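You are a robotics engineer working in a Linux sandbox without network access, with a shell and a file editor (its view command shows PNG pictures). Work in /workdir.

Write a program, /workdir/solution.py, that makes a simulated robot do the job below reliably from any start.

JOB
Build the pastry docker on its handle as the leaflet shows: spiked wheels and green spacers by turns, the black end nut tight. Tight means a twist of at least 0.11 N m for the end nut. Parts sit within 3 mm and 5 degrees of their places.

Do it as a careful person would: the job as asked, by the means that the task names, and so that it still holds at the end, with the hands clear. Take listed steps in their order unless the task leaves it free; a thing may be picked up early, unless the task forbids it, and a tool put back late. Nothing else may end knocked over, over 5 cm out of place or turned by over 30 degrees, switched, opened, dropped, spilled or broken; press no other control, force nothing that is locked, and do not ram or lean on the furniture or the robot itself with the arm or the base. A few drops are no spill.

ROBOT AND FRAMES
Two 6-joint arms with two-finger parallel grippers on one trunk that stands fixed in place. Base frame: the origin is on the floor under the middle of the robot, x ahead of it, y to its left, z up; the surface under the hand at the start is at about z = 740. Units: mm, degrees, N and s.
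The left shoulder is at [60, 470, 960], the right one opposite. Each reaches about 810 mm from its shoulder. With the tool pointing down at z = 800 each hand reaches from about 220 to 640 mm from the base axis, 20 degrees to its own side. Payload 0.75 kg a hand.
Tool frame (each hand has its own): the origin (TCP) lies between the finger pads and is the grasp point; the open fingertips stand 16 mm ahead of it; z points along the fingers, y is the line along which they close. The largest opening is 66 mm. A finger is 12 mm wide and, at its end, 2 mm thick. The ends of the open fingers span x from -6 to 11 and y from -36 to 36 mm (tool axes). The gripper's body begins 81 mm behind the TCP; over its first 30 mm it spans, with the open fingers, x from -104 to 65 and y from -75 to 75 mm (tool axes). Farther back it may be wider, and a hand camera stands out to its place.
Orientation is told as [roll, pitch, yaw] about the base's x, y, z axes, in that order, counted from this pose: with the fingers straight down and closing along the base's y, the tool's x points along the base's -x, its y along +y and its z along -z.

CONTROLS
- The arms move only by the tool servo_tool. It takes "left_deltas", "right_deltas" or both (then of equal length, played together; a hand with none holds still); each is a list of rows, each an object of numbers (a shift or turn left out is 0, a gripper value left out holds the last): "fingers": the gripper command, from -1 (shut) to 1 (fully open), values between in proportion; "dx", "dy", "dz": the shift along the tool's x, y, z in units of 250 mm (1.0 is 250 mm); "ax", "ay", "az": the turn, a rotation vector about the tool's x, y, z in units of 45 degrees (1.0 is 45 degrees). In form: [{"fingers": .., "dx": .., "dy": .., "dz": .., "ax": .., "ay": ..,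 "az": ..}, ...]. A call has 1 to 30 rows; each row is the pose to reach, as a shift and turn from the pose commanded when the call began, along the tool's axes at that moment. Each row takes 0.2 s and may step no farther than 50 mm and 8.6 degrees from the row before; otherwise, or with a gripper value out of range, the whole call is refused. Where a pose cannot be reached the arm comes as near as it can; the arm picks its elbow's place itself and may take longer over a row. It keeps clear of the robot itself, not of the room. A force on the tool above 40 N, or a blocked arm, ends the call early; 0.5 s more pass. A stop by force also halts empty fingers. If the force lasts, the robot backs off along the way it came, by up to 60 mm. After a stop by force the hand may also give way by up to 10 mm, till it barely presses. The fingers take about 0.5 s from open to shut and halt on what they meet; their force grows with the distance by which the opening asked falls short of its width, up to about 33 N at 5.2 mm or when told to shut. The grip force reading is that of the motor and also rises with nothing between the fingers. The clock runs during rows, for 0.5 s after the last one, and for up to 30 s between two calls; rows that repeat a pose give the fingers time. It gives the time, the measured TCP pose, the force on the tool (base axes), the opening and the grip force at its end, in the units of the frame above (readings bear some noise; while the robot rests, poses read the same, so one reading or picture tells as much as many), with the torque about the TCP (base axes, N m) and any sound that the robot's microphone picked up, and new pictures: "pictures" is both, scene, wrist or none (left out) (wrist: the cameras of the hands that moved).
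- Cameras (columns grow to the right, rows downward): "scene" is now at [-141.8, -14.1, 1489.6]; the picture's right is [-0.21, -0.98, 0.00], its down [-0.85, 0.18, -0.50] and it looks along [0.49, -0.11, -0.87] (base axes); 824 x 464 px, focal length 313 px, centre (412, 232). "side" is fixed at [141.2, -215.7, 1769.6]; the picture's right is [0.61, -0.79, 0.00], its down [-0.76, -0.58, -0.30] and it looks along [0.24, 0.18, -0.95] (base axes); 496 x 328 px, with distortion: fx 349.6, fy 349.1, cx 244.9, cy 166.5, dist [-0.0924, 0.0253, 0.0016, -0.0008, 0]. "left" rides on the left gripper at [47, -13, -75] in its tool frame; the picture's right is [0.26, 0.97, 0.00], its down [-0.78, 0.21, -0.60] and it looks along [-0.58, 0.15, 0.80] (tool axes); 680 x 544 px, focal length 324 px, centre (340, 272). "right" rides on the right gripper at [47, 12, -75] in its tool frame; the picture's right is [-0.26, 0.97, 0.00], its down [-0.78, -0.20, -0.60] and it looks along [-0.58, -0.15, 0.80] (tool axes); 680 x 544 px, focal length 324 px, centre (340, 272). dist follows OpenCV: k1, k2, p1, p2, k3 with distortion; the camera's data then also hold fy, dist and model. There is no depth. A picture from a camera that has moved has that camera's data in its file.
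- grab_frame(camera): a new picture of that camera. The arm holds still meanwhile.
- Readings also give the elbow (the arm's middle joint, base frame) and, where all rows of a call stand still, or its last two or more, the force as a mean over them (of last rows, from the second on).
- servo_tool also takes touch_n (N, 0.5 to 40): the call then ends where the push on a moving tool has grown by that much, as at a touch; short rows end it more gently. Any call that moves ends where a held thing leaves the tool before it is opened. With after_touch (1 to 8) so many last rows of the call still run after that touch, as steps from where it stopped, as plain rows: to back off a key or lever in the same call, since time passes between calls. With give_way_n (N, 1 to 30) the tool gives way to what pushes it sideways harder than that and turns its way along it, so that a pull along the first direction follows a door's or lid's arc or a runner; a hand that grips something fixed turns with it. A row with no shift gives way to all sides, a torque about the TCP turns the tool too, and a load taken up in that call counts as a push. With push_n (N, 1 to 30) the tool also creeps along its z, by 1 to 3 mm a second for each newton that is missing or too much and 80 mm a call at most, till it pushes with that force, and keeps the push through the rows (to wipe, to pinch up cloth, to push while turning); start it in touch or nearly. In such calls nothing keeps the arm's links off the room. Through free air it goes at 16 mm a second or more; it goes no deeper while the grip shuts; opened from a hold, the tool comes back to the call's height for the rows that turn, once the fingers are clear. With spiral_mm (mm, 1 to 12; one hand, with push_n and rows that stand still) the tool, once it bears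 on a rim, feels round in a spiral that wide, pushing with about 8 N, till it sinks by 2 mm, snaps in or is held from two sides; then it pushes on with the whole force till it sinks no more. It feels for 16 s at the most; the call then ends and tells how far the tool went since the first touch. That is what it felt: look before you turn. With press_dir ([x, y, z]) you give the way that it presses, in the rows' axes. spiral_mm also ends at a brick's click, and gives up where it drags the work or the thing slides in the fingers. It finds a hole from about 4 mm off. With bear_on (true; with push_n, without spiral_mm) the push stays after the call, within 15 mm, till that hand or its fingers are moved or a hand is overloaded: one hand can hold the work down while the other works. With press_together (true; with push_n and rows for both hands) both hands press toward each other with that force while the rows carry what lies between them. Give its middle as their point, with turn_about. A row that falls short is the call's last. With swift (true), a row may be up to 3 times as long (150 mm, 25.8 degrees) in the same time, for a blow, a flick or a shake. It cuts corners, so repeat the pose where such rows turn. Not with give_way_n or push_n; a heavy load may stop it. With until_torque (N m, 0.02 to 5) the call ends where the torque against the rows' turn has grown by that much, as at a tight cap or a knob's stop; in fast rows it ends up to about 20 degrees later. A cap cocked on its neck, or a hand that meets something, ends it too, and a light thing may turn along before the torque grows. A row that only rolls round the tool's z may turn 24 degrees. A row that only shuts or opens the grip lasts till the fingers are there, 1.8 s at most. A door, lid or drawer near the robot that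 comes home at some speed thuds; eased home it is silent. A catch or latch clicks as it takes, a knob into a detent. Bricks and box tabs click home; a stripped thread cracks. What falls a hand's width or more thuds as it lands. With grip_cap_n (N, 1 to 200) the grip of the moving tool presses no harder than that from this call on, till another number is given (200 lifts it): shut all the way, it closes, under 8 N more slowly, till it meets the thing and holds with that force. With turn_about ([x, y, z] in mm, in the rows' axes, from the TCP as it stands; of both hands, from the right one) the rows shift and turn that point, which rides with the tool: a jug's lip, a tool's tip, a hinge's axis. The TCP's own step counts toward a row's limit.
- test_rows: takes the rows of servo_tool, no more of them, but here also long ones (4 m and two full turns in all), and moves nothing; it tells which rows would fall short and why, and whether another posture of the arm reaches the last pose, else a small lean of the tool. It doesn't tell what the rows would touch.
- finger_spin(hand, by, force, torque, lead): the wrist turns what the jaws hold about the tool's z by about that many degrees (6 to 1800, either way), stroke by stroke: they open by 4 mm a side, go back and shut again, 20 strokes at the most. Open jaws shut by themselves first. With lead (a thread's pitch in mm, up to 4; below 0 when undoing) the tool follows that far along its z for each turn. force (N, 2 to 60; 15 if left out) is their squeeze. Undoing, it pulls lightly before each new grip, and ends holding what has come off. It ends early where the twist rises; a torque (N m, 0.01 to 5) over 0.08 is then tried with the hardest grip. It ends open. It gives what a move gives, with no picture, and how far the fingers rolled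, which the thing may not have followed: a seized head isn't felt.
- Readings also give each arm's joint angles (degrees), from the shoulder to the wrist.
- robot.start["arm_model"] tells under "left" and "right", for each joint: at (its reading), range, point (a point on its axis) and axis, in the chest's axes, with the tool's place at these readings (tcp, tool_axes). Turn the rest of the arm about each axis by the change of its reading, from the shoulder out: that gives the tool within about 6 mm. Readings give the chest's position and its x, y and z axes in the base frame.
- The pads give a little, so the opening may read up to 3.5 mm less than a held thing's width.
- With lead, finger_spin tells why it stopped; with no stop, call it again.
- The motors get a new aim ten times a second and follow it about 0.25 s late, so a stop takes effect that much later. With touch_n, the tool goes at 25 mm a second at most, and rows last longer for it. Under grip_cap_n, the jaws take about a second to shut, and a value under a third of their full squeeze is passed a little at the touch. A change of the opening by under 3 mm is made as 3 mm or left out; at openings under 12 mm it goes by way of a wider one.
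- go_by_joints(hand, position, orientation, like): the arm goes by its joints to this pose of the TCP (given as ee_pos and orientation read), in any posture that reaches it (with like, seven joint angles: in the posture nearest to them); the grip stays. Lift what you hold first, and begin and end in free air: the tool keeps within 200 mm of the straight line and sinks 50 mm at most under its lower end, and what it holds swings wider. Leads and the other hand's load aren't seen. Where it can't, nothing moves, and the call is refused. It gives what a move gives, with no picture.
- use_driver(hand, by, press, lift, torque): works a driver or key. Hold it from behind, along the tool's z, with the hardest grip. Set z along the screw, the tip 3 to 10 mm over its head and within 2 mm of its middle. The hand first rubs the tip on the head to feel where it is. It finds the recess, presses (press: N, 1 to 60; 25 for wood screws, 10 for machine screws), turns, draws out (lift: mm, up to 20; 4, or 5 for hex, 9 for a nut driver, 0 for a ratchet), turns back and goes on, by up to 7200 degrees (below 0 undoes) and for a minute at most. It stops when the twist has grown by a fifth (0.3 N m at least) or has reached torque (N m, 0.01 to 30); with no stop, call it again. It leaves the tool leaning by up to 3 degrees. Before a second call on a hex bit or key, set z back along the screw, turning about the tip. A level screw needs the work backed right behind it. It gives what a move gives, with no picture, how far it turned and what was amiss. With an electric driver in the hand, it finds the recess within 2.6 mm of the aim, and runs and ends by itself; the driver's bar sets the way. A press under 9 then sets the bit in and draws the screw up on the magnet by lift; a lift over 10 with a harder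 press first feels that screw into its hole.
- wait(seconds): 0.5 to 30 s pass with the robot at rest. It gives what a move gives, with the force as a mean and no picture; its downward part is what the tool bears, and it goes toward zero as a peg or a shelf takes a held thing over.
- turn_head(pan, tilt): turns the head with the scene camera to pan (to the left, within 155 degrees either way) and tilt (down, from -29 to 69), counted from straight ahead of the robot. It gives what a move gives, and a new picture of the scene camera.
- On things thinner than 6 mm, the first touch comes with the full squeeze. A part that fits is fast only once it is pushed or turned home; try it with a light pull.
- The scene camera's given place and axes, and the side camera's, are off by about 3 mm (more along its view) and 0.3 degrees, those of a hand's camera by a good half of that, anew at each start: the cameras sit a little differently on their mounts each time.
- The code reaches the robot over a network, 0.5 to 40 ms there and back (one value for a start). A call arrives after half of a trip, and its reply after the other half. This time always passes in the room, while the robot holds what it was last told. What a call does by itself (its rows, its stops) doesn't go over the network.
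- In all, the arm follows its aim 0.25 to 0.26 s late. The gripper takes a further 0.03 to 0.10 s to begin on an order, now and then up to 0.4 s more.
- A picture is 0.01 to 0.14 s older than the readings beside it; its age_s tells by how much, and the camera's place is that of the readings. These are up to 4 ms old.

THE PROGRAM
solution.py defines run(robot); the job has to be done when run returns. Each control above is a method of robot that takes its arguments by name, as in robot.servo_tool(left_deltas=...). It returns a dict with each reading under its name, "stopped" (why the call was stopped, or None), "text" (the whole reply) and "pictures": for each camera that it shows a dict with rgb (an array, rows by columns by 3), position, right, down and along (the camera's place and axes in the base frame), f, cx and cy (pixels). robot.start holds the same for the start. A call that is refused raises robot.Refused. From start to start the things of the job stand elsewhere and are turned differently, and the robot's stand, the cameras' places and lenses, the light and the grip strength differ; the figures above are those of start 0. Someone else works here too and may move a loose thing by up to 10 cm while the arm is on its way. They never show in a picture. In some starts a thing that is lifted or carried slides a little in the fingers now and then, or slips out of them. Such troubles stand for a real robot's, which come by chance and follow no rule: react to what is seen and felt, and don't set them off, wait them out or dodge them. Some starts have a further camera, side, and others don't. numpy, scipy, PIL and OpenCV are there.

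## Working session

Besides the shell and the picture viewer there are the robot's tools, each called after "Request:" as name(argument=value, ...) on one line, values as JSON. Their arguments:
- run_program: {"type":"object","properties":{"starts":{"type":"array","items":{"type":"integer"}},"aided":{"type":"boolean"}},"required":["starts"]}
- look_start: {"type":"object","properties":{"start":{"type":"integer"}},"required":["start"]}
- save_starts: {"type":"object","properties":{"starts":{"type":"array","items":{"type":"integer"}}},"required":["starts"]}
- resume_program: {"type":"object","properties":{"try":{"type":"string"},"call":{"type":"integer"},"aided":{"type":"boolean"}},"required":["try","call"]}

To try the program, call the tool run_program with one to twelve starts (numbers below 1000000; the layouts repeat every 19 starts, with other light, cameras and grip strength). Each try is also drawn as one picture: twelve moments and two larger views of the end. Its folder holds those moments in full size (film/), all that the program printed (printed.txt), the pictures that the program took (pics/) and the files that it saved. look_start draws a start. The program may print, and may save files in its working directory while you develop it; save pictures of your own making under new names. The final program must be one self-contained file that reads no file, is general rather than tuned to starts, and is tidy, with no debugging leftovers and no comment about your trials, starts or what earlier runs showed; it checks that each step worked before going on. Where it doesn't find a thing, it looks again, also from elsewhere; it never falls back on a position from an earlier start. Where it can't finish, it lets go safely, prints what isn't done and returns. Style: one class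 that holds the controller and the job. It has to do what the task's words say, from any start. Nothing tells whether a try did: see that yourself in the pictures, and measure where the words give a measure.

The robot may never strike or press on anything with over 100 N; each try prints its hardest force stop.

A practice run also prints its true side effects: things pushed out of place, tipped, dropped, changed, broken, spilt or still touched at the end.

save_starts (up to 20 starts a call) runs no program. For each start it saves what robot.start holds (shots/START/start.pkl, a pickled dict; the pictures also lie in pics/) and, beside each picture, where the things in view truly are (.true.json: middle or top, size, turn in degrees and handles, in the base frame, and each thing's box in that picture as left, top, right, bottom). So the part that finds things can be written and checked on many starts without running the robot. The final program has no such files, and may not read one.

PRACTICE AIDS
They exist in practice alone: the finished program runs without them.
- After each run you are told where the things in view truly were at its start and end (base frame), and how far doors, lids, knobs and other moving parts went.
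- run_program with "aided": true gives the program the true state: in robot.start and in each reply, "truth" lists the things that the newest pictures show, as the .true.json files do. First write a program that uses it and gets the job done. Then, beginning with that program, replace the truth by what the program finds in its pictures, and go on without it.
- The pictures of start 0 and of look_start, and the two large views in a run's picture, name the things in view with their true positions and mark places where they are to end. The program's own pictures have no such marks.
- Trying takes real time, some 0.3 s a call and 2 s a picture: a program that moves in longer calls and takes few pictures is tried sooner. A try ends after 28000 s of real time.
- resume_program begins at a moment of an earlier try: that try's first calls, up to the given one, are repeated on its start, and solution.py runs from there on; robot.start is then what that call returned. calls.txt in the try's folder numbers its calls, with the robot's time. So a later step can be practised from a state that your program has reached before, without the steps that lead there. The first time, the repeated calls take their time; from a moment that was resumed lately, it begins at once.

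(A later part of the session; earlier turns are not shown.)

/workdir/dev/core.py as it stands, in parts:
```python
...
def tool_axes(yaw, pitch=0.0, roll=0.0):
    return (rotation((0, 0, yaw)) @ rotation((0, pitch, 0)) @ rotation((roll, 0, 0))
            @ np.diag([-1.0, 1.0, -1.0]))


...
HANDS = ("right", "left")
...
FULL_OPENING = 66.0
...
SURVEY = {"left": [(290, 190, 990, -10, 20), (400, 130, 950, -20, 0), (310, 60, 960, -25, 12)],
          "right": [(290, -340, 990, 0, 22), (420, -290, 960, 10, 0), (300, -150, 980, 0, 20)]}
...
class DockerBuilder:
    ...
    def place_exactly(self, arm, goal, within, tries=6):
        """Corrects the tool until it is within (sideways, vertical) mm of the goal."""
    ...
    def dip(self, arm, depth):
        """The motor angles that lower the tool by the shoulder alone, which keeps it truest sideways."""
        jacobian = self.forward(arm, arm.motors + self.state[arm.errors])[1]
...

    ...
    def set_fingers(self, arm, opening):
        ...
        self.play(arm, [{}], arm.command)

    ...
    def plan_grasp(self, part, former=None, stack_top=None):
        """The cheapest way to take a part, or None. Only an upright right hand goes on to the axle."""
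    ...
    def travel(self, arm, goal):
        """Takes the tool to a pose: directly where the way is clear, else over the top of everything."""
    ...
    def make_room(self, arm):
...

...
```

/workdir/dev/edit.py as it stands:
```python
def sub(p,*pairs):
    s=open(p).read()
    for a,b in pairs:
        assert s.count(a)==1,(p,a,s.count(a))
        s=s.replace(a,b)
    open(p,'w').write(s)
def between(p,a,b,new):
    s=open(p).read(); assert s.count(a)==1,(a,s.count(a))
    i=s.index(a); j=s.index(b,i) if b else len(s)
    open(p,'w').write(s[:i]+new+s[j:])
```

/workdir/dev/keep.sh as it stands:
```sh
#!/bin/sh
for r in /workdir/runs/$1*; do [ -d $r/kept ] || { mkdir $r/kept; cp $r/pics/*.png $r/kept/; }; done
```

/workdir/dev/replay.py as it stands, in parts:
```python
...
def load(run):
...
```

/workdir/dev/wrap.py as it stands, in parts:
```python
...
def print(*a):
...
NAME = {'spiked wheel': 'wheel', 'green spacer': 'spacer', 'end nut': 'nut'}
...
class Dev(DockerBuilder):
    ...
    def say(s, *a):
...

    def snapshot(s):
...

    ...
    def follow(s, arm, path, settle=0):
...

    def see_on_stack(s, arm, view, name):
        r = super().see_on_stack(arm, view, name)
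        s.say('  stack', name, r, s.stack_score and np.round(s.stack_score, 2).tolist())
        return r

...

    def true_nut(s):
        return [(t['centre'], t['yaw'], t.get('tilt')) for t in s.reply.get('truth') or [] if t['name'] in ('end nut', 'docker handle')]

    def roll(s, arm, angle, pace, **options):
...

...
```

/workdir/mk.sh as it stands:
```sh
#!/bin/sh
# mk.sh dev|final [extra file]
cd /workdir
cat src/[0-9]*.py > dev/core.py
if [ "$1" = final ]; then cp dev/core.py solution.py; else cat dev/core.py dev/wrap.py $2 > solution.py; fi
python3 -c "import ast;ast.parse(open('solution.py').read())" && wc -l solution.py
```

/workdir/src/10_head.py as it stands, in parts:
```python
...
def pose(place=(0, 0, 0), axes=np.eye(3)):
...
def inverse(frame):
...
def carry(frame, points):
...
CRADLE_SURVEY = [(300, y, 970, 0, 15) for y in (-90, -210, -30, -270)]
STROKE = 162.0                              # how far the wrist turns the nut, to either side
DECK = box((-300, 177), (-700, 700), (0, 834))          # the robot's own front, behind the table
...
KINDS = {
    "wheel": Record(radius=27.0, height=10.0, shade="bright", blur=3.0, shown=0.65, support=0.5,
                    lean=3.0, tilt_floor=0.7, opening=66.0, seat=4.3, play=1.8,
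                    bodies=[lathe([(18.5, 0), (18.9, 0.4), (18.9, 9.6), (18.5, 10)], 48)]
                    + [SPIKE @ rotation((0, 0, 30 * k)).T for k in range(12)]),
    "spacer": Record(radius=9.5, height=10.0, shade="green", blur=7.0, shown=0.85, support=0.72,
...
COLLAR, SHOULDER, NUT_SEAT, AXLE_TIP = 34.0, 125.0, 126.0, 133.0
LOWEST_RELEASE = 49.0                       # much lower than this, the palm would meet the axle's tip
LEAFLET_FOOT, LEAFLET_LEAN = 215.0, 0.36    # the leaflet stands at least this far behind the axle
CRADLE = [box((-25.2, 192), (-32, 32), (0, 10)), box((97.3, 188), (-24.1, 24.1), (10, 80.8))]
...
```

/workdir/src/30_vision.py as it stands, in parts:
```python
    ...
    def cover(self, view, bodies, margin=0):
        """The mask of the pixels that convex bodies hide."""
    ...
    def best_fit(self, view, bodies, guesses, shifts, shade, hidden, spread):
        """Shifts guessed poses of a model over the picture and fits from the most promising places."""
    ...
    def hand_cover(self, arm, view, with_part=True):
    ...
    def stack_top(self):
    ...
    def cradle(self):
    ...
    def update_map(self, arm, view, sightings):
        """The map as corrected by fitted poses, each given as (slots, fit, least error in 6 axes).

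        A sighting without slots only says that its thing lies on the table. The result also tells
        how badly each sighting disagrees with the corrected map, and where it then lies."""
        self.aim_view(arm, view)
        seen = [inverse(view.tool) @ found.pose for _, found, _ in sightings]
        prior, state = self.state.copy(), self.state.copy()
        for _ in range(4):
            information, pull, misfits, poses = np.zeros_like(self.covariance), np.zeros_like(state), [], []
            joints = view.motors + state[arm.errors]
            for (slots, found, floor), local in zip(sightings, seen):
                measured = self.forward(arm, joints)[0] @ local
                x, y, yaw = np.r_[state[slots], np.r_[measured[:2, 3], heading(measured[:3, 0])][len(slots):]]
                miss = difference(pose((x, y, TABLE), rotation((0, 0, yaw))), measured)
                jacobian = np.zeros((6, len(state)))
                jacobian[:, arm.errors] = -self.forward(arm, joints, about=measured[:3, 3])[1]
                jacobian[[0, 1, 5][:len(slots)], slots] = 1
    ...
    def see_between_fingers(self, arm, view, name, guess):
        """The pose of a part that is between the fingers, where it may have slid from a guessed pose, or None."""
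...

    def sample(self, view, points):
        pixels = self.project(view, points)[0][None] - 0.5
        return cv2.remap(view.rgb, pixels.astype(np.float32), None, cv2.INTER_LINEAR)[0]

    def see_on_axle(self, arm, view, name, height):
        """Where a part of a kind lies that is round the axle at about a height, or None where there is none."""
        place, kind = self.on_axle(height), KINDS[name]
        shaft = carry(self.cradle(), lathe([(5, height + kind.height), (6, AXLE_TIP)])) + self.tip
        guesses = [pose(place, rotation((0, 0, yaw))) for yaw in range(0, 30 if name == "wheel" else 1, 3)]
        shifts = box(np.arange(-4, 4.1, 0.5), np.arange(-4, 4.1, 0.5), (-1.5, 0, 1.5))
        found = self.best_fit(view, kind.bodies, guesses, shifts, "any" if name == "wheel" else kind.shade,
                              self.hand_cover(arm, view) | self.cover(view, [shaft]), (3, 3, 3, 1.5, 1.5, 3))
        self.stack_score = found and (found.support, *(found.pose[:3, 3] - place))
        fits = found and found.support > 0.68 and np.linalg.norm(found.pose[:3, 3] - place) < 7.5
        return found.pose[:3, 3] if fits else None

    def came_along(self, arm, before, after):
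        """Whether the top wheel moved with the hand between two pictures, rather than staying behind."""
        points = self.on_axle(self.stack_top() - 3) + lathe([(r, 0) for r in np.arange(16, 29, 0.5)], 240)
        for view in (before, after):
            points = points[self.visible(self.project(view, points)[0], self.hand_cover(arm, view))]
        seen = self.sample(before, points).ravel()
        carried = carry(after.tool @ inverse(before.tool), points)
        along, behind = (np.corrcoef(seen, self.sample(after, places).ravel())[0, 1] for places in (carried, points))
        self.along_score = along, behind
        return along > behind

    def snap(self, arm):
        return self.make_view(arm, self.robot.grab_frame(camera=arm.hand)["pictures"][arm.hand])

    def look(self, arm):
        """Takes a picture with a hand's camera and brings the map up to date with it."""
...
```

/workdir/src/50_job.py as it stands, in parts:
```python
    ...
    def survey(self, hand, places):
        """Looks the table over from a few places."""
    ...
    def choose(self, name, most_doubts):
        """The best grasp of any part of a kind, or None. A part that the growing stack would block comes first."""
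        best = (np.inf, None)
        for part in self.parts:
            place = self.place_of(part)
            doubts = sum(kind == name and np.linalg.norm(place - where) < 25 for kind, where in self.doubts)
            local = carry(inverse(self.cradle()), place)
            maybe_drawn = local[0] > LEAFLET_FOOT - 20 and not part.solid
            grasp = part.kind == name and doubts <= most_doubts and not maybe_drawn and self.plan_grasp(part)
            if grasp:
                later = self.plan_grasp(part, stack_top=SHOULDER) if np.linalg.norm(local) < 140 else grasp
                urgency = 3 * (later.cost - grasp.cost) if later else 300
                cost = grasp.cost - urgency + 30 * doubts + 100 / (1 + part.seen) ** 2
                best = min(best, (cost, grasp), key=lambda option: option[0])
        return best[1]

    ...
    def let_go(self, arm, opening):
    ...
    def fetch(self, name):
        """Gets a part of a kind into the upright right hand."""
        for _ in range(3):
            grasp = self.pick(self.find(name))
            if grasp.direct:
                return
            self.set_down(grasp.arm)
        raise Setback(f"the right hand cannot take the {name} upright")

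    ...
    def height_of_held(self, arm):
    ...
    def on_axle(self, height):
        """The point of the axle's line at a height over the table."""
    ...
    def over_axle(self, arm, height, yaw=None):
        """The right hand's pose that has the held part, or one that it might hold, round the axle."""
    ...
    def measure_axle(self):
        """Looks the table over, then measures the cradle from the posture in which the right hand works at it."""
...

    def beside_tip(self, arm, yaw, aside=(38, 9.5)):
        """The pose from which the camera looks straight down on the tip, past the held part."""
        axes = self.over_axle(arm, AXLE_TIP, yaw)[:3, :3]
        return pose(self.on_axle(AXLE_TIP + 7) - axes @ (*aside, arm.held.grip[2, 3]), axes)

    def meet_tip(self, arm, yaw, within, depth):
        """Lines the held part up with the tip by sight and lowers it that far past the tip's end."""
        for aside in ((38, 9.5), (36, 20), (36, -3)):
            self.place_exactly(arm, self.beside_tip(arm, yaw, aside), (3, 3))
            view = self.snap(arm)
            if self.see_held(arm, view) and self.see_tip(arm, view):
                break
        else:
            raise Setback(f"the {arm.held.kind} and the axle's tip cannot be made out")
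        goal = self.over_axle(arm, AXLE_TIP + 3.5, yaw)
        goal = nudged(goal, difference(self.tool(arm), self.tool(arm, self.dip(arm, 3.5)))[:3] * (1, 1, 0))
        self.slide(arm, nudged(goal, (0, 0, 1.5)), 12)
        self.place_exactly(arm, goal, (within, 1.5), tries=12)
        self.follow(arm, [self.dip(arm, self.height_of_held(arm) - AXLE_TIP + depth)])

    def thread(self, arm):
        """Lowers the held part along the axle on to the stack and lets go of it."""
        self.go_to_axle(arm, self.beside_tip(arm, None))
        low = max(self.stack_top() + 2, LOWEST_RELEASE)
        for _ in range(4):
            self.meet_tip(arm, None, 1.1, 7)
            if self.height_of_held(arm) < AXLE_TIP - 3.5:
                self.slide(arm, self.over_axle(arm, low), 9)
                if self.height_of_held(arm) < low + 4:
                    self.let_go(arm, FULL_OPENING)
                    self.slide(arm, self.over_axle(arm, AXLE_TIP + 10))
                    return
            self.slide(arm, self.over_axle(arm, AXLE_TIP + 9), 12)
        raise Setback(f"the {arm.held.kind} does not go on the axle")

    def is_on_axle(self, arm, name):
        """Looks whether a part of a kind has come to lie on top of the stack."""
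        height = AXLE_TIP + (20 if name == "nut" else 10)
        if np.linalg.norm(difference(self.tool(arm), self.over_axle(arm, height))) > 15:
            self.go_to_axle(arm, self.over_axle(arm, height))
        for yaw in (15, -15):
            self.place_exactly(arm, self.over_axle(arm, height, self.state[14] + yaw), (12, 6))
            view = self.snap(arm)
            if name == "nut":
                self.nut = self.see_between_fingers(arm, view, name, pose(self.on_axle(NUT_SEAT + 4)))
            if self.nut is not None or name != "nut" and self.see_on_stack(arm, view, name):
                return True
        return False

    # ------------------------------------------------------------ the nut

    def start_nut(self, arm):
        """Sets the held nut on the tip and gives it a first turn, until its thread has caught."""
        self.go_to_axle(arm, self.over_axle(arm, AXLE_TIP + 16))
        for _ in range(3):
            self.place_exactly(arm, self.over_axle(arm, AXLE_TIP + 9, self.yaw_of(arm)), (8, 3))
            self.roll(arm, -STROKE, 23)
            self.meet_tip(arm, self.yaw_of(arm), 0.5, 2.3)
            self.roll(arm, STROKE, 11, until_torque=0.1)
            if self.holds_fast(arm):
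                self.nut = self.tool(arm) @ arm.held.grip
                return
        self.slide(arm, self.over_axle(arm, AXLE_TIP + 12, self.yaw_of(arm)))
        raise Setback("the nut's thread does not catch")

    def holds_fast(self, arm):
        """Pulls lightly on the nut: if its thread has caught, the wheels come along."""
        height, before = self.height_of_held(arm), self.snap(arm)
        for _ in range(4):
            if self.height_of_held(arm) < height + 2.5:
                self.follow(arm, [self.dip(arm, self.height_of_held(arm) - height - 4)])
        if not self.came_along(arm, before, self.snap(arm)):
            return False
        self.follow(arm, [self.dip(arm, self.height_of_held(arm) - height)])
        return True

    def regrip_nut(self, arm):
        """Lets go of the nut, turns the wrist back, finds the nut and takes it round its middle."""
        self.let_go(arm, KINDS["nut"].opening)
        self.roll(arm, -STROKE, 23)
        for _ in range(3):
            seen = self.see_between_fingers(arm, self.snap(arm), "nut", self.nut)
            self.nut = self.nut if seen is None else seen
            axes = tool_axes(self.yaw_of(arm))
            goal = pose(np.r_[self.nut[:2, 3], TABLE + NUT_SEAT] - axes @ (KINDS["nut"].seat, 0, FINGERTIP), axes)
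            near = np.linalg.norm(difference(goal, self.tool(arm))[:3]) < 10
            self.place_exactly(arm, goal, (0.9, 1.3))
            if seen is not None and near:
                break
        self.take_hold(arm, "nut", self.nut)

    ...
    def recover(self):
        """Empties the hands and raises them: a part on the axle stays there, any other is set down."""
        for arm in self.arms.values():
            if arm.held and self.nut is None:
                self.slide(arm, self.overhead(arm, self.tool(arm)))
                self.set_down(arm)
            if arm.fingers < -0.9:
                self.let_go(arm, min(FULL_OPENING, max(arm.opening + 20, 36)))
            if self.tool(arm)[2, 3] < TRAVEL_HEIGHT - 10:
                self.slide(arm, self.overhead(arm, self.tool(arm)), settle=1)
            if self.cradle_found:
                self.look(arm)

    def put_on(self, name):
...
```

```bash
cd /workdir && python3 - <<'E'
import sys; sys.path.insert(0,'dev')
from edit import *
between('src/30_vision.py','    def came_along','    def snap(','')
between('src/30_vision.py','    def sample(','    def see_on_axle(','')
sub('src/30_vision.py',
("""        found = self.best_fit(view, kind.bodies, guesses, shifts, "any" if name == "wheel" else kind.shade,
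                              self.hand_cover(arm, view) | self.cover(view, [shaft]), (3, 3, 3, 1.5, 1.5, 3))
""","""        shade, within = ("any", (6, 6, 4)) if name == "wheel" else (kind.shade, (6, 6, 8))
        found = self.best_fit(view, kind.bodies, guesses, shifts, shade,
                              self.hand_cover(arm, view) | self.cover(view, [shaft]), (3, 3, 3, 1.5, 1.5, 3))
"""),
("found.support > 0.68 and np.linalg.norm(found.pose[:3, 3] - place) < 7.5","found.support > 0.64 and (np.abs(found.pose[:3, 3] - place) < within).all()"))
sub('src/10_head.py',
("""STROKE = 162.0""","""ASIDES = [(38, 9.5), (36, 20), (36, -3)]    # where, in the tool's x and y, the camera sees the tip from above
STROKE = 162.0"""),
("""LEAFLET_FOOT, LEAFLET_LEAN""","""KIT_WIDTH = 420.0                           # what lies farther to the side than this is not of the kit
LEAFLET_FOOT, LEAFLET_LEAN"""))
sub('src/50_job.py',
("aside=(38, 9.5)","aside"),
("def meet_tip(self, arm, yaw, within, depth):","def meet_tip(self, arm, yaw, within, depth, attempt):"),
("for aside in ((38, 9.5), (36, 20), (36, -3)):","for aside in np.roll(ASIDES, -attempt, axis=0):"),
("self.beside_tip(arm, None))","self.beside_tip(arm, None, ASIDES[0]))"),
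("""        for _ in range(4):
            self.meet_tip(arm, None, 1.1, 7)""","""        for attempt in range(4):
            self.meet_tip(arm, None, 1.1, 7, attempt)"""),
("""        for _ in range(3):
            self.place_exactly(arm, self.over_axle(arm, AXLE_TIP + 9""","""        for attempt in range(3):
            self.place_exactly(arm, self.over_axle(arm, AXLE_TIP + 9"""),
("0.5, 2.3)","0.5, 2.3, attempt)"),
("""            if name == "nut":
                self.nut = self.see_between_fingers(arm, view, name, pose(self.on_axle(NUT_SEAT + 4)))
            if self.nut is not None or name != "nut" and self.see_on_stack(arm, view, name):
                return True
""","""            if name == "nut":
                seen = self.nut = self.see_between_fingers(arm, view, name, pose(self.on_axle(NUT_SEAT + 4)))
            else:
                seen = self.see_on_axle(arm, view, name, self.stack_top())
            if seen is not None:
                return True
"""),
("""            maybe_drawn = local[0] > LEAFLET_FOOT - 20 and not part.solid
            grasp = part.kind == name and doubts <= most_doubts and not maybe_drawn and self.plan_grasp(part)
""","""            of_the_kit = abs(local[1]) < KIT_WIDTH and (local[0] < LEAFLET_FOOT - 20 or part.solid)
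            grasp = part.kind == name and doubts <= most_doubts and of_the_kit and self.plan_grasp(part)
"""))
between('src/50_job.py','    def holds_fast','    def regrip_nut','''    def height_over_wheel(self, arm):
        """How far the tool is over the top wheel, by sight; not a number where that cannot be made out."""
        view = self.snap(arm)
        wheel = self.see_on_axle(arm, view, "wheel", self.stack_top() - KINDS["wheel"].height)
        return np.nan if wheel is None else carry(inverse(view.tool), wheel)[2]

    def holds_fast(self, arm):
        """Pulls lightly on the nut: unless its thread has caught, the wheels stay behind."""
        height, gap = self.height_of_held(arm), self.height_over_wheel(arm)
        for _ in range(4):
            if self.height_of_held(arm) < height + 2.5:
                self.follow(arm, [self.dip(arm, self.height_of_held(arm) - height - 4)])
        if self.height_over_wheel(arm) > gap + 1.2:
            return False
        self.follow(arm, [self.dip(arm, self.height_of_held(arm) - height)])
        return True

''')
between('dev/wrap.py','    def see_on_stack','    def true_nut','''    def see_on_axle(s, arm, view, name, height):
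        r = super().see_on_axle(arm, view, name, height)
        s.say('  stack', name, r is not None, s.stack_score and np.round(s.stack_score, 2).tolist())
        return r

    def height_over_wheel(s, arm):
        r = super().height_over_wheel(arm)
        s.say('  gap', round(float(r), 2), s.true_nut())
        return r

''')
E
./mk.sh dev; ls dev; sed -n '/^\[10[1-9] /,/^\[115 /p' runs/025_start43/log.txt | head -24 | cut -c1-200
```

```text
1512 solution.py
V3.pkl
V5.pkl
base.py
cam.py
core.py
e1.py
e2.py
e3.py
edge.py
edit.py
fr.pkl
keep.sh
kin.py
last.sh
limits.pkl
replay.py
sheet.py
statics.py
t1.py
t10.py
t11.py
t12.py
t13.py
t14.py
t15.py
t16.py
t17.py
t18.py
t19.py
t2.py
t20.py
t21.py
t22.py
t23.py
t24.py
t25.py
t26.py
t27.py
t28.py
t29.py
t3.py
t30.py
t31.py
t32.py
t33.py
t34.py
t35.py
t36.py
t37.py
t38.py
t39.py
t4.py
t40.py
t41.py
t42.py
t43.py
t44.py
t45.py
t46.py
t47.py
t48.py
t49.py
t5.py
t50.py
t51.py
t52.py
t53.py
t54.py
t6.py
t7.py
t8.py
t9.py
tr.py
why.py
wrap.py
x1.py
x2.py
x3.py
x4.py
x5.py
x6.py
x7.py
x8.py
x9.py
[101 t=133]   held True 0.83 [ 5.4 -0.1 17. ] change [ 0.1 -0.1 -0.3 -0.2  0.5  0.1] opening 51.1
[101 t=133] picked right yaw -15 pitch 0 cost -10
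[101 t=133] THREAD
  [102] servo_tool {} stopped: stopped in row 5 (right hand): the held thing left the tool; the commanded pose is now the measured one | right joints allow a turn about the tool's z of: [90.0, -260.0]
Setback: the wheel slipped out of the right hand.
[102 t=136] RECOVER
[103 t=136]   fingers right 36 -> 35.9 0.0 F [2.7 4.2 1.2] 
[104 t=138]   move right 2 to [248.  -35.6 915. ] miss [-0.7  0.7  0.1  0.2  0.2 -0. ] F [ 0.4 -1.1 -6. ] 
[105 t=138] look right at [247.  -35.5 914.6] moved [-0.2 -0.6 -0.5 -0.3  0.1  0. ] cradle False [-1.2  5.6 -1.1]  w[-2  1] map nssswww 0.4s
[106 t=138] look left at [267.5 340.8 977.2] moved [0. 0. 0. 0. 0. 0.] cradle False [-1.2  5.6 -1.1]  map nssswww 0.4s
[106 t=138] IS_ON_AXLE
[107 t=140]   move right 6 to [ 293.7 -158.7  900. ] miss [-1.7  3.8  0.3  0.6  0.1 -0.1] F [ 5.8  8.4 -0.3] 
[108 t=140]   stack wheel False [0.87, -0.29, 0.21, -19.78]
[109 t=142]   move right 6 to [ 293.7 -160.9  900. ] miss [-0.9  1.4  0.4  0.3  0.2  0.7] F [ 4.8  7.6 -1.7] 
[110 t=142]   stack wheel False [0.64, -2.84, 2.14, -7.5]
[110 t=142] is_on_axle -> False
[110 t=142] PICK wheel [273.  -44.6] right yaw -14 pitch 0 cost 2
[111 t=145]   move right 9 to [277.2 -45.6 817. ] miss [ 0.6 -0.2  1.9  0.2 -0.1 -0.1] F [2.3 2.5 4.1] 
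[112 t=145] look right at [278.3 -46.9 820.9] moved [ 0.5 -1.1  2.   0.3 -0.1  0.2] cradle False [-0.8  5.  -1.1]  w[0 4] map nssswww 0.4s
[113 t=147]   fingers right 66.0 -> 65.9 0.0 F [1.2 3.8 2.6] 
[114 t=148]   move right 3 to [278.7 -43.  781. ] miss [-0.7 -0.7  1.   0.2 -0.2 -0.2] F [-4.1 -8.7  3.3] 
[115 t=148] look right at [277.8 -43.9 782.7] moved [-0.2 -0.3  0.7  0.  -0.   0. ] cradle False [-1.   4.9 -1.1]  w[-1  4] map nssswww 0.4s
```

```bash
cd /workdir && python3 - <<'E'
import sys; sys.path.insert(0,'dev')
from edit import *
sub('src/50_job.py',
("""            if self.cradle_found:
                self.look(arm)
""","""            if arm.fingers < 1:
                self.set_fingers(arm, FULL_OPENING)
            self.look(arm)
"""))
E
cat > dev/x10.py <<'E'

def run(robot):
    """Practice only: lets wheels fall near the cradle, to collect pictures of how they come to lie."""
    b = Dev(robot); arm = b.arms['right']; rng = np.random.default_rng(int(abs(robot.start['left_ee_pos'][0]) * 10))
    try:
        b.measure_axle()
        for k in range(12):
            try:
                if not b.choose('wheel', 1): break
                b.fetch('wheel')
                local = (rng.uniform(-55, 40), rng.uniform(15, 75), rng.uniform(100, 160))
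                b.make_room(arm)
                b.travel(arm, pose(carry(b.cradle(), (*local[:2], 175)), tool_axes(10)))
                b.let_go(arm, FULL_OPENING)
                b.look(arm)
                b.travel(arm, pose(carry(b.cradle(), (-20, 40, 200)), tool_axes(10, 15)))
                b.look(arm)
                odd = [(np.round(carry(inverse(b.cradle()), t['centre'])).tolist(), t['tilt']) for t in b.robot.truth if t['name'] in NAME and (t['centre'][2] > 749 or 3 < t['tilt'] < 177)]
                print('Drop', b.robot.n, np.round(local[:2]), odd)
            except Setback as e:
                print('setback', e); b.recover()
        for hand in HANDS:
            b.survey(hand, SURVEY[hand])
    except Exception:
        print(traceback.format_exc()); builtins.print(traceback.format_exc()[-200:])
    finally:
        pickle.dump(dict(looks=b.looks, log=b.robot.log, final=b.snapshot(), start={k: v for k, v in robot.start.items()}), open('log.pkl', 'wb'))
E
./mk.sh dev dev/x10.py
```

```text
1540 solution.py
```

Request:
run_program(starts=[41,43,23,47], aided=true)

```text
start 41: the program ran to its end; ended at 302 s after 229 calls; force stops 0; side effects: none; picture: runs/026_start41/film.png
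truly, at the start (base frame, mm): spiked wheel middle [270.0, 73.0, 745.0], turned 0.0 degrees; green spacer middle [331.0, -183.0, 745.0], turned 131.0 degrees; spiked wheel middle [422.0, 190.0, 745.0], turned 22.0 degrees; green spacer middle [394.0, -234.0, 745.0], turned -159.0 degrees; spiked wheel middle [409.0, 11.0, 745.0], turned -179.0 degrees; green spacer middle [288.0, -154.0, 745.0], turned -2.0 degrees; spiked wheel middle [425.0, 97.0, 745.0], turned 58.0 degrees; green spacer middle [258.0, -189.0, 745.0], turned -173.0 degrees; spiked wheel middle [496.0, -31.0, 745.0], turned -97.0 degrees; end nut middle [484.0, -207.0, 748.0], turned -54.0 degrees; docker handle middle [417.0, -102.0, 812.0], turned -97.0 degrees; large thumb nut middle [345.0, 349.0, 748.0], turned -97.0 degrees; screw spindle middle [468.0, 365.0, 774.0], turned -97.0 degrees; large thumb nut middle [352.0, 409.0, 748.0], turned -97.0 degrees; spindle block middle [468.0, 365.0, 757.0], turned -97.0 degrees
truly, at the end (base frame, mm): spiked wheel middle [309.0, 74.0, 745.0], turned 25.0 degrees; green spacer middle [331.0, -183.0, 745.0], turned 131.0 degrees; spiked wheel middle [265.0, -39.0, 745.0], turned 2.0 degrees; green spacer middle [394.0, -234.0, 745.0], turned -159.0 degrees; spiked wheel middle [409.0, 11.0, 745.0], turned -179.0 degrees; green spacer middle [288.0, -154.0, 745.0], turned -2.0 degrees; spiked wheel middle [362.0, -31.0, 745.0], turned -59.0 degrees; green spacer middle [258.0, -189.0, 745.0], turned -173.0 degrees; spiked wheel middle [496.0, -31.0, 745.0], turned -97.0 degrees; end nut middle [484.0, -207.0, 748.0], turned -54.0 degrees; docker handle middle [417.0, -102.0, 812.0], turned -96.0 degrees; wooden tin lid middle [305.0, -513.0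, 760.0], turned -97.0 degrees; large thumb nut middle [345.0, 349.0, 748.0], turned -97.0 degrees; screw spindle middle [468.0, 365.0, 774.0], turned -97.0 degrees; spindle block middle [468.0, 365.0, 757.0], turned -97.0 degrees; large thumb nut middle [352.0, 409.0, 748.0], turned -97.0 degrees
Drop 35 [ 8. 21.] []
Drop 66 [ 8. 30.] []
Drop 79 [-2. 40.] []
Drop 92 [-54.  48.] []
Drop 105 [-13.  55.] []
Drop 118 [-19.  48.] []
Drop 131 [-33.  36.] []
Drop 144 [13. 44.] []
Drop 157 [ 1. 50.] []
Drop 170 [19. 35.] []
Drop 202 [-38.  46.] []
Drop 215 [-38.  41.] []

start 43: the program ran to its end; ended at 305 s after 221 calls; force stops 0; side effects: none; picture: runs/026_start43/film.png
truly, at the start (base frame, mm): spiked wheel middle [229.0, -117.0, 745.0], turned -114.0 degrees; green spacer middle [377.0, -257.0, 745.0], turned 26.0 degrees; spiked wheel middle [246.0, -36.0, 745.0], turned -90.0 degrees; green spacer middle [253.0, -282.0, 745.0], turned -72.0 degrees; spiked wheel middle [343.0, -65.0, 745.0], turned -50.0 degrees; green spacer middle [403.0, -370.0, 745.0], turned 0.0 degrees; spiked wheel middle [411.0, 97.0, 745.0], turned -18.0 degrees; green spacer middle [282.0, -336.0, 745.0], turned -74.0 degrees; spiked wheel middle [451.0, -16.0, 745.0], turned -73.0 degrees; end nut middle [439.0, -326.0, 748.0], turned -140.0 degrees; docker handle middle [375.0, -171.0, 812.0], turned -96.0 degrees; docker leaflet middle [622.0, -179.0, 873.0], turned -93.0 degrees; large thumb nut middle [295.0, 280.0, 748.0], turned -96.0 degrees; screw spindle middle [418.0, 297.0, 774.0], turned -96.0 degrees; spindle block middle [418.0, 297.0, 757.0], turned -96.0 degrees; large thumb nut middle [301.0, 339.0, 748.0], turned -96.0 degrees
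truly, at the end (base frame, mm): spiked wheel middle [201.0, -26.0, 745.0], turned 47.0 degrees; green spacer middle [377.0, -257.0, 745.0], turned 26.0 degrees; spiked wheel middle [217.0, -137.0, 750.0], turned -15.0 degrees; green spacer middle [253.0, -282.0, 745.0], turned -72.0 degrees; spiked wheel middle [182.0, -135.0, 745.0], turned 155.0 degrees; green spacer middle [403.0, -370.0, 745.0], turned 0.0 degrees; spiked wheel middle [243.0, -92.0, 745.0], turned 25.0 degrees; green spacer middle [282.0, -336.0, 745.0], turned -74.0 degrees; spiked wheel middle [328.0, -76.0, 745.0], turned 35.0 degrees; end nut middle [439.0, -326.0, 748.0], turned -140.0 degrees; docker handle middle [375.0, -171.0, 812.0], turned -95.0 degrees; large thumb nut middle [295.0, 280.0, 748.0], turned -96.0 degrees; screw spindle middle [418.0, 297.0, 774.0], turned -96.0 degrees; spindle block middle [418.0, 297.0, 757.0], turned -96.0 degrees; wooden tin lid middle [269.0, -583.0, 760.0], turned -96.0 degrees; large thumb nut middle [301.0, 339.0, 748.0], turned -96.0 degrees
Drop 36 [ 6. 22.] []
Drop 49 [-48.  50.] []
Drop 62 [-48.  70.] []
Drop 75 [-38.  27.] []
Drop 88 [-32.  23.] []
Drop 102 [-18.  67.] []
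Drop 115 [-30.  29.] [([-72.0, 19.0, 10.0], 162)]
Drop 148 [-29.  56.] [([-73.0, 19.0, 10.0], 162)]
Drop 162 [-51.  68.] [([-74.0, 19.0, 11.0], 161)]
Drop 207 [31. 42.] [([-75.0, 18.0, 10.0], 163)]

start 23: the program ran to its end; ended at 269 s after 216 calls; force stops 0; side effects: none; picture: runs/026_start23/film.png
truly, at the start (base frame, mm): spiked wheel middle [260.0, -52.0, 745.0], turned -60.0 degrees; green spacer middle [286.0, -164.0, 745.0], turned -74.0 degrees; spiked wheel middle [254.0, 50.0, 745.0], turned -56.0 degrees; green spacer middle [307.0, -214.0, 745.0], turned 52.0 degrees; spiked wheel middle [376.0, -19.0, 745.0], turned -58.0 degrees; green spacer middle [526.0, -216.0, 745.0], turned -173.0 degrees; spiked wheel middle [429.0, 156.0, 745.0], turned 26.0 degrees; green spacer middle [331.0, -322.0, 745.0], turned -125.0 degrees; spiked wheel middle [531.0, -21.0, 745.0], turned -111.0 degrees; end nut middle [434.0, -236.0, 748.0], turned 179.0 degrees; docker handle middle [447.0, -134.0, 812.0], turned -84.0 degrees; screw spindle middle [390.0, 332.0, 774.0], turned -84.0 degrees; large thumb nut middle [274.0, 289.0, 748.0], turned -84.0 degrees; spindle block middle [390.0, 332.0, 757.0], turned -84.0 degrees; large thumb nut middle [267.0, 349.0, 748.0], turned -84.0 degrees; docker leaflet middle [709.0, -12.0, 873.0], turned -75.0 degrees
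truly, at the end (base frame, mm): spiked wheel middle [344.0, -27.0, 745.0], turned 36.0 degrees; green spacer middle [286.0, -164.0, 745.0], turned -74.0 degrees; spiked wheel middle [356.0, -75.0, 745.0], turned -148.0 degrees; green spacer middle [307.0, -214.0, 745.0], turned 52.0 degrees; spiked wheel middle [407.0, -81.0, 748.0], turned 51.0 degrees; green spacer middle [526.0, -216.0, 745.0], turned -173.0 degrees; spiked wheel middle [354.0, -100.0, 756.0], turned 10.0 degrees; green spacer middle [331.0, -322.0, 745.0], turned -125.0 degrees; spiked wheel middle [531.0, -21.0, 745.0], turned -111.0 degrees; end nut middle [434.0, -236.0, 748.0], turned 179.0 degrees; docker handle middle [447.0, -135.0, 812.0], turned -83.0 degrees; large thumb nut middle [274.0, 289.0, 748.0], turned -84.0 degrees; screw spindle middle [390.0, 332.0, 774.0], turned -84.0 degrees; spindle block middle [390.0, 332.0, 757.0], turned -84.0 degrees; large thumb nut middle [267.0, 349.0, 748.0], turned -84.0 degrees; wooden tin lid middle [431.0, -560.0, 760.0], turned -84.0 degrees
Drop 37 [-42.  69.] []
Drop 53 [24. 56.] []
Drop 66 [ 3. 64.] []
Drop 79 [-18.  43.] []
Drop 92 [39. 28.] [([41.0, 50.0, 11.0], 22)]
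Drop 123 [ 9. 26.] [([-9.0, 64.0, 15.0], 180), ([52.0, 61.0, 8.0], 11)]
Drop 162 [ 8. 22.] [([52.0, 60.0, 8.0], 11), ([-4.0, 47.0, 16.0], 176)]
Drop 175 [-55.  70.] [([52.0, 61.0, 8.0], 11), ([-2.0, 48.0, 16.0], 176)]
Drop 188 [-7. 71.] [([53.0, 61.0, 8.0], 11), ([-2.0, 48.0, 16.0], 176)]
Drop 202 [-0. 70.] [([53.0, 61.0, 8.0], 11), ([-2.0, 48.0, 16.0], 176)]

start 47: the program ran to its end; ended at 275 s after 213 calls; force stops 0; side effects: none; picture: runs/026_start47/film.png
truly, at the start (base frame, mm): spiked wheel middle [229.0, -44.0, 745.0], turned 56.0 degrees; green spacer middle [251.0, -297.0, 745.0], turned -85.0 degrees; spiked wheel middle [428.0, 113.0, 745.0], turned 1.0 degrees; green spacer middle [204.0, -384.0, 745.0], turned -166.0 degrees; spiked wheel middle [329.0, -94.0, 745.0], turned 138.0 degrees; green spacer middle [324.0, -266.0, 745.0], turned 45.0 degrees; spiked wheel middle [443.0, 23.0, 745.0], turned 22.0 degrees; green spacer middle [454.0, -248.0, 745.0], turned 113.0 degrees; spiked wheel middle [466.0, -73.0, 745.0], turned 72.0 degrees; end nut middle [405.0, -413.0, 748.0], turned -159.0 degrees; docker handle middle [417.0, -187.0, 812.0], turned -90.0 degrees; screw spindle middle [413.0, 283.0, 774.0], turned -90.0 degrees; large thumb nut middle [293.0, 252.0, 748.0], turned -90.0 degrees; spindle block middle [413.0, 283.0, 757.0], turned -90.0 degrees; large thumb nut middle [293.0, 312.0, 748.0], turned -90.0 degrees; docker leaflet middle [702.0, -184.0, 873.0], turned -96.0 degrees
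truly, at the end (base frame, mm): spiked wheel middle [227.0, -43.0, 745.0], turned 58.0 degrees; green spacer middle [251.0, -297.0, 745.0], turned -85.0 degrees; spiked wheel middle [291.0, -121.0, 745.0], turned 25.0 degrees; green spacer middle [204.0, -384.0, 745.0], turned -166.0 degrees; spiked wheel middle [534.0, 583.0, 745.0], turned -124.0 degrees; green spacer middle [324.0, -266.0, 745.0], turned 45.0 degrees; spiked wheel middle [443.0, 23.0, 745.0], turned 20.0 degrees; green spacer middle [454.0, -248.0, 745.0], turned 113.0 degrees; spiked wheel middle [266.0, -37.0, 749.0], turned -113.0 degrees; end nut middle [405.0, -413.0, 748.0], turned -159.0 degrees; docker handle middle [417.0, -187.0, 812.0], turned -90.0 degrees; large thumb nut middle [293.0, 252.0, 748.0], turned -90.0 degrees; screw spindle middle [413.0, 283.0, 774.0], turned -90.0 degrees; spindle block middle [413.0, 283.0, 757.0], turned -90.0 degrees; large thumb nut middle [293.0, 312.0, 748.0], turned -90.0 degrees; wooden tin lid middle [354.0, -608.0, 760.0], turned -90.0 degrees
Drop 35 [20. 56.] []
Drop 48 [-46.  36.] []
Drop 61 [ 8. 63.] []
Drop 74 [-26.  19.] []
Drop 87 [16. 26.] []
Drop 100 [14. 33.] []
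Drop 113 [-6. 57.] []
Drop 126 [-2. 58.] []
Drop 140 [38. 46.] []
Drop 153 [14. 28.] []
Drop 167 [-22.  15.] [([-67.0, 155.0, 9.0], 12)]
Drop 199 [-33.  68.] [([-68.0, 156.0, 9.0], 12)]
```

```bash
cd /workdir && dev/keep.sh 026; python3 - <<'E'
import sys; sys.path.insert(0,'dev')
from replay import *
for r in ('026_start43','026_start23','026_start47'):
    print(r,[(l['n'],l['hand'][0]) for l in load(r)['looks']][-9:])
E
python3 dev/t49.py 026_start43:115 026_start43:207 026_start23:92 026_start23:123 026_start23:162 026_start47:167 | grep wheel | cut -c1-200
```

```text
026_start43 [(202, 'r'), (205, 'r'), (207, 'r'), (209, 'r'), (211, 'r'), (213, 'r'), (217, 'l'), (219, 'l'), (221, 'l')]
026_start23 [(197, 'r'), (200, 'r'), (202, 'r'), (204, 'r'), (206, 'r'), (208, 'r'), (212, 'l'), (214, 'l'), (216, 'l')]
026_start47 [(194, 'r'), (197, 'r'), (199, 'r'), (201, 'r'), (203, 'r'), (205, 'r'), (209, 'l'), (211, 'l'), (213, 'l')]
115 wheel [451. -15.] dist 364 ('sup 0.93', array([451.46, -14.96, 739.89]), array([-0.  , -0.01]), 'shown 1.00') True
115 wheel [200. -24.] dist 300 ('sup 0.96', array([200.17, -23.81, 739.93]), array([ 0.01, -0.01]), 'shown 1.00') True
115 wheel [ 218. -134.] dist 285 ('sup 0.88', array([ 217.9 , -133.87,  744.75]), array([ 0.16, -0.  ]), 'shown 1.00') True
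115 wheel [ 622. -111.] dist 472 ('sup 0.37', array([ 616.35, -111.12,  744.99]), array([ 0.03, -0.03]), 'shown 1.00') False
115 wheel [533. -83.] dist 406 ('sup 0.29', array([500.95, -83.28, 771.34]), array([ 0.18, -0.07]), 'shown 1.00') False
115 wheel [616. -73.] dist 469 ('sup 0.35', array([604.62, -72.5 , 747.9 ]), array([0.  , 0.01]), 'shown 1.00') False
115 wheel [ 531. -107.] dist 403 ('sup 0.29', array([ 503.37, -107.16,  768.37]), array([ 0.07, -0.03]), 'shown 1.00') False
115 wheel [593. -74.] dist 451 ('sup 0.36', array([596.05, -71.86, 737.6 ]), array([0.05, 0.  ]), 'shown 1.00') False
115 wheel [ 180. -130.] dist 291 ('sup 0.31', array([ 179.35, -129.76,  735.92]), array([-0.05,  0.02]), 'shown 0.94') False
115 wheel [ 587. -111.] dist 445 ('sup 0.34', array([ 605.18, -109.45,  727.38]), array([0.03, 0.07]), 'shown 1.00') False
 kept [('wheel', array([451., -15.])), ('wheel', array([200., -24.])), ('spacer', array([ 280., -334.])), ('spacer', array([ 251., -280.]))]
207 wheel [328. -76.] dist 297 ('sup 0.92', array([328.41, -76.35, 740.31]), array([-0.  , -0.01]), 'shown 1.00') True
207 wheel [243. -91.] dist 283 ('sup 0.99', array([243.02, -91.53, 742.39]), array([-0.03,  0.01]), 'shown 1.00') True
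207 wheel [201. -25.] dist 299 ('sup 0.94', array([200.98, -24.9 , 739.93]), array([-0.  ,  0.01]), 'shown 1.00') True
207 wheel [ 216. -137.] dist 284 ('sup 0.92', array([ 215.31, -136.48,  744.09]), array([0.19, 0.01]), 'shown 1.00') True
207 wheel [ 624. -113.] dist 473 ('sup 0.39', array([ 613.3 , -113.63,  749.23]), array([ 0.  , -0.07]), 'shown 1.00') False
207 wheel [286. -80.] dist 287 ('sup 0.21', array([284.92, -79.94, 740.71]), array([-0.  , -0.02]), 'shown 1.00') False
207 wheel [ 533. -108.] dist 404 ('sup 0.26', array([ 501.34, -108.87,  771.66]), array([ 0.02, -0.01]), 'shown 1.00') False
207 wheel [595. -75.] dist 452 ('sup 0.32', array([597.36, -73.23, 738.29]), array([0.06, 0.01]), 'shown 1.00') False
207 wheel [ 589. -113.] dist 445 ('sup 0.31', array([ 604.88, -111.29,  727.94]), array([0.08, 0.01]), 'shown 1.00') False
207 wheel [638. -71.] dist 486 ('sup 0.35', array([641.24, -68.96, 736.46]), array([0.09, 0.06]), 'shown 1.00') False
 kept [('wheel', array([328., -76.])), ('wheel', array([243., -91.])), ('wheel', array([201., -25.])), ('spacer', array([ 280., -335.])), ('spacer', array([ 251., -281.]))]
92 wheel [531. -24.] dist 368 ('sup 0.94', array([532.23, -23.47, 738.49]), array([-0., -0.]), 'shown 1.00') True
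92 wheel [260. -56.] dist 291 ('sup 0.97', array([260.05, -55.92, 742.19]), array([ 0.01, -0.02]), 'shown 1.00') True
92 wheel [355. -80.] dist 288 ('sup 0.95', array([355.33, -79.7 , 741.89]), array([-0.01, -0.01]), 'shown 1.00') True
92 wheel [682.  52.] dist 494 ('sup 0.36', array([676.46,  50.47, 744.8 ]), array([-0.03,  0.02]), 'shown 1.00') False
92 wheel [660.  44.] dist 475 ('sup 0.31', array([678.04,  52.97, 726.03]), array([-0.02,  0.01]), 'shown 1.00') False
92 wheel [595.  50.] dist 431 ('sup 0.28', array([562.92,  35.76, 771.41]), array([ 0.13, -0.02]), 'shown 1.00') False
92 wheel [399. -96.] dist 297 ('sup 0.90', array([397.13, -98.17, 746.81]), array([-0.06,  0.3 ]), 'shown 0.66') True
92 wheel [625. -64.] dist 426 ('sup 0.18', array([598.77, -67.43, 764.25]), array([0.09, 0.02]), 'shown 1.00') False
 kept [('wheel', array([531., -25.])), ('wheel', array([260., -56.])), ('wheel', array([355., -80.])), ('spacer', array([ 331., -327.])), ('spacer', array([ 526., -220.])), ('spacer', array([ 285., -1
123 wheel [531. -24.] dist 369 ('sup 0.92', array([530.88, -24.04, 740.15]), array([0., 0.]), 'shown 1.00') True
123 wheel [347. -88.] dist 287 ('sup 0.91', array([345.1 , -88.57, 751.2 ]), array([-0.  , -0.01]), 'shown 0.91') True
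123 wheel [407. -84.] dist 301 ('sup 0.92', array([406.27, -85.59, 743.75]), array([-0.01,  0.15]), 'shown 0.81') True
123 wheel [660.  43.] dist 475 ('sup 0.31', array([672.84,  49.46, 730.41]), array([0.01, 0.01]), 'shown 1.00') False
123 wheel [682.  52.] dist 494 ('sup 0.42', array([671.25,  47.5 , 748.87]), array([-0.02,  0.02]), 'shown 1.00') False
123 wheel [596.  50.] dist 432 ('sup 0.26', array([564.89,  37.2 , 769.54]), array([ 0.12, -0.02]), 'shown 1.00') False
123 wheel [653.  80.] dist 482 ('sup 0.31', array([658.75,  84.62, 734.73]), array([0.  , 0.01]), 'shown 1.00') False
123 wheel [602.  26.] dist 428 ('sup 0.24', array([575.83,   9.51, 766.54]), array([0.12, 0.04]), 'shown 1.00') False
 kept [('wheel', array([531., -24.])), ('spacer', array([ 331., -326.])), ('spacer', array([ 526., -220.])), ('spacer', array([ 285., -168.])), ('spacer', array([ 307., -217.]))]
162 wheel [531. -24.] dist 369 ('sup 0.92', array([533.11, -23.54, 737.66]), array([-0.,  0.]), 'shown 1.00') True
162 wheel [408. -84.] dist 301 ('sup 0.94', array([406.51, -85.68, 743.51]), array([-0.02,  0.17]), 'shown 0.80') True
162 wheel [309. -89.] dist 284 ('sup 0.96', array([308.7 , -89.31, 743.42]), array([-0.03,  0.01]), 'shown 1.00') True
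162 wheel [ 354. -105.] dist 287 ('sup 0.91', array([ 352.18, -104.67,  752.36]), array([-0.02,  0.05]), 'shown 0.64') True
162 wheel [682.  52.] dist 494 ('sup 0.38', array([672.1 ,  48.08, 748.37]), array([-0.03,  0.03]), 'shown 1.00') False
162 wheel [660.  43.] dist 475 ('sup 0.34', array([674.29,  50.07, 729.17]), array([0.01, 0.  ]), 'shown 1.00') False
162 wheel [602.  26.] dist 429 ('sup 0.23', array([577.11,  15.48, 764.79]), array([ 0.01, -0.01]), 'shown 1.00') False
162 wheel [595.  50.] dist 432 ('sup 0.24', array([562.8 ,  36.8 , 771.25]), array([ 0.13, -0.01]), 'shown 1.00') False
162 wheel [371. -62.] dist 293 ('sup 0.26', array([371.89, -62.31, 738.12]), array([-0.01,  0.03]), 'shown 1.00') False
162 wheel [653.  80.] dist 483 ('sup 0.32', array([660.07,  85.43, 734.17]), array([-0.  , -0.01]), 'shown 1.00') False
 kept [('wheel', array([531., -24.])), ('wheel', array([309., -89.])), ('spacer', array([ 332., -326.])), ('spacer', array([ 527., -220.])), ('spacer', array([ 286., -168.])), ('spacer', array([ 307.,
167 wheel [267. -41.] dist 306 ('sup 0.92', array([266.16, -42.47, 743.27]), array([0.18, 0.04]), 'shown 1.00') True
167 wheel [229. -48.] dist 307 ('sup 0.80', array([228.47, -48.34, 742.05]), array([ 0.  , -0.01]), 'shown 0.92') True
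167 wheel [ 680. -118.] dist 492 ('sup 0.34', array([ 667.22, -117.59,  753.32]), array([-0.04,  0.02]), 'shown 1.00') False
167 wheel [619. -91.] dist 447 ('sup 0.26', array([598.59, -89.7 , 758.5 ]), array([ 0.09, -0.05]), 'shown 1.00') False
167 wheel [ 620. -122.] dist 445 ('sup 0.26', array([ 596.89, -123.05,  761.07]), array([ 0.03, -0.01]), 'shown 1.00') False
 kept [('wheel', array([228., -48.])), ('spacer', array([ 200., -388.])), ('spacer', array([ 248., -302.])), ('spacer', array([ 321., -272.])), ('spacer', array([ 452., -256.])), ('nut', array([ 401.,
```

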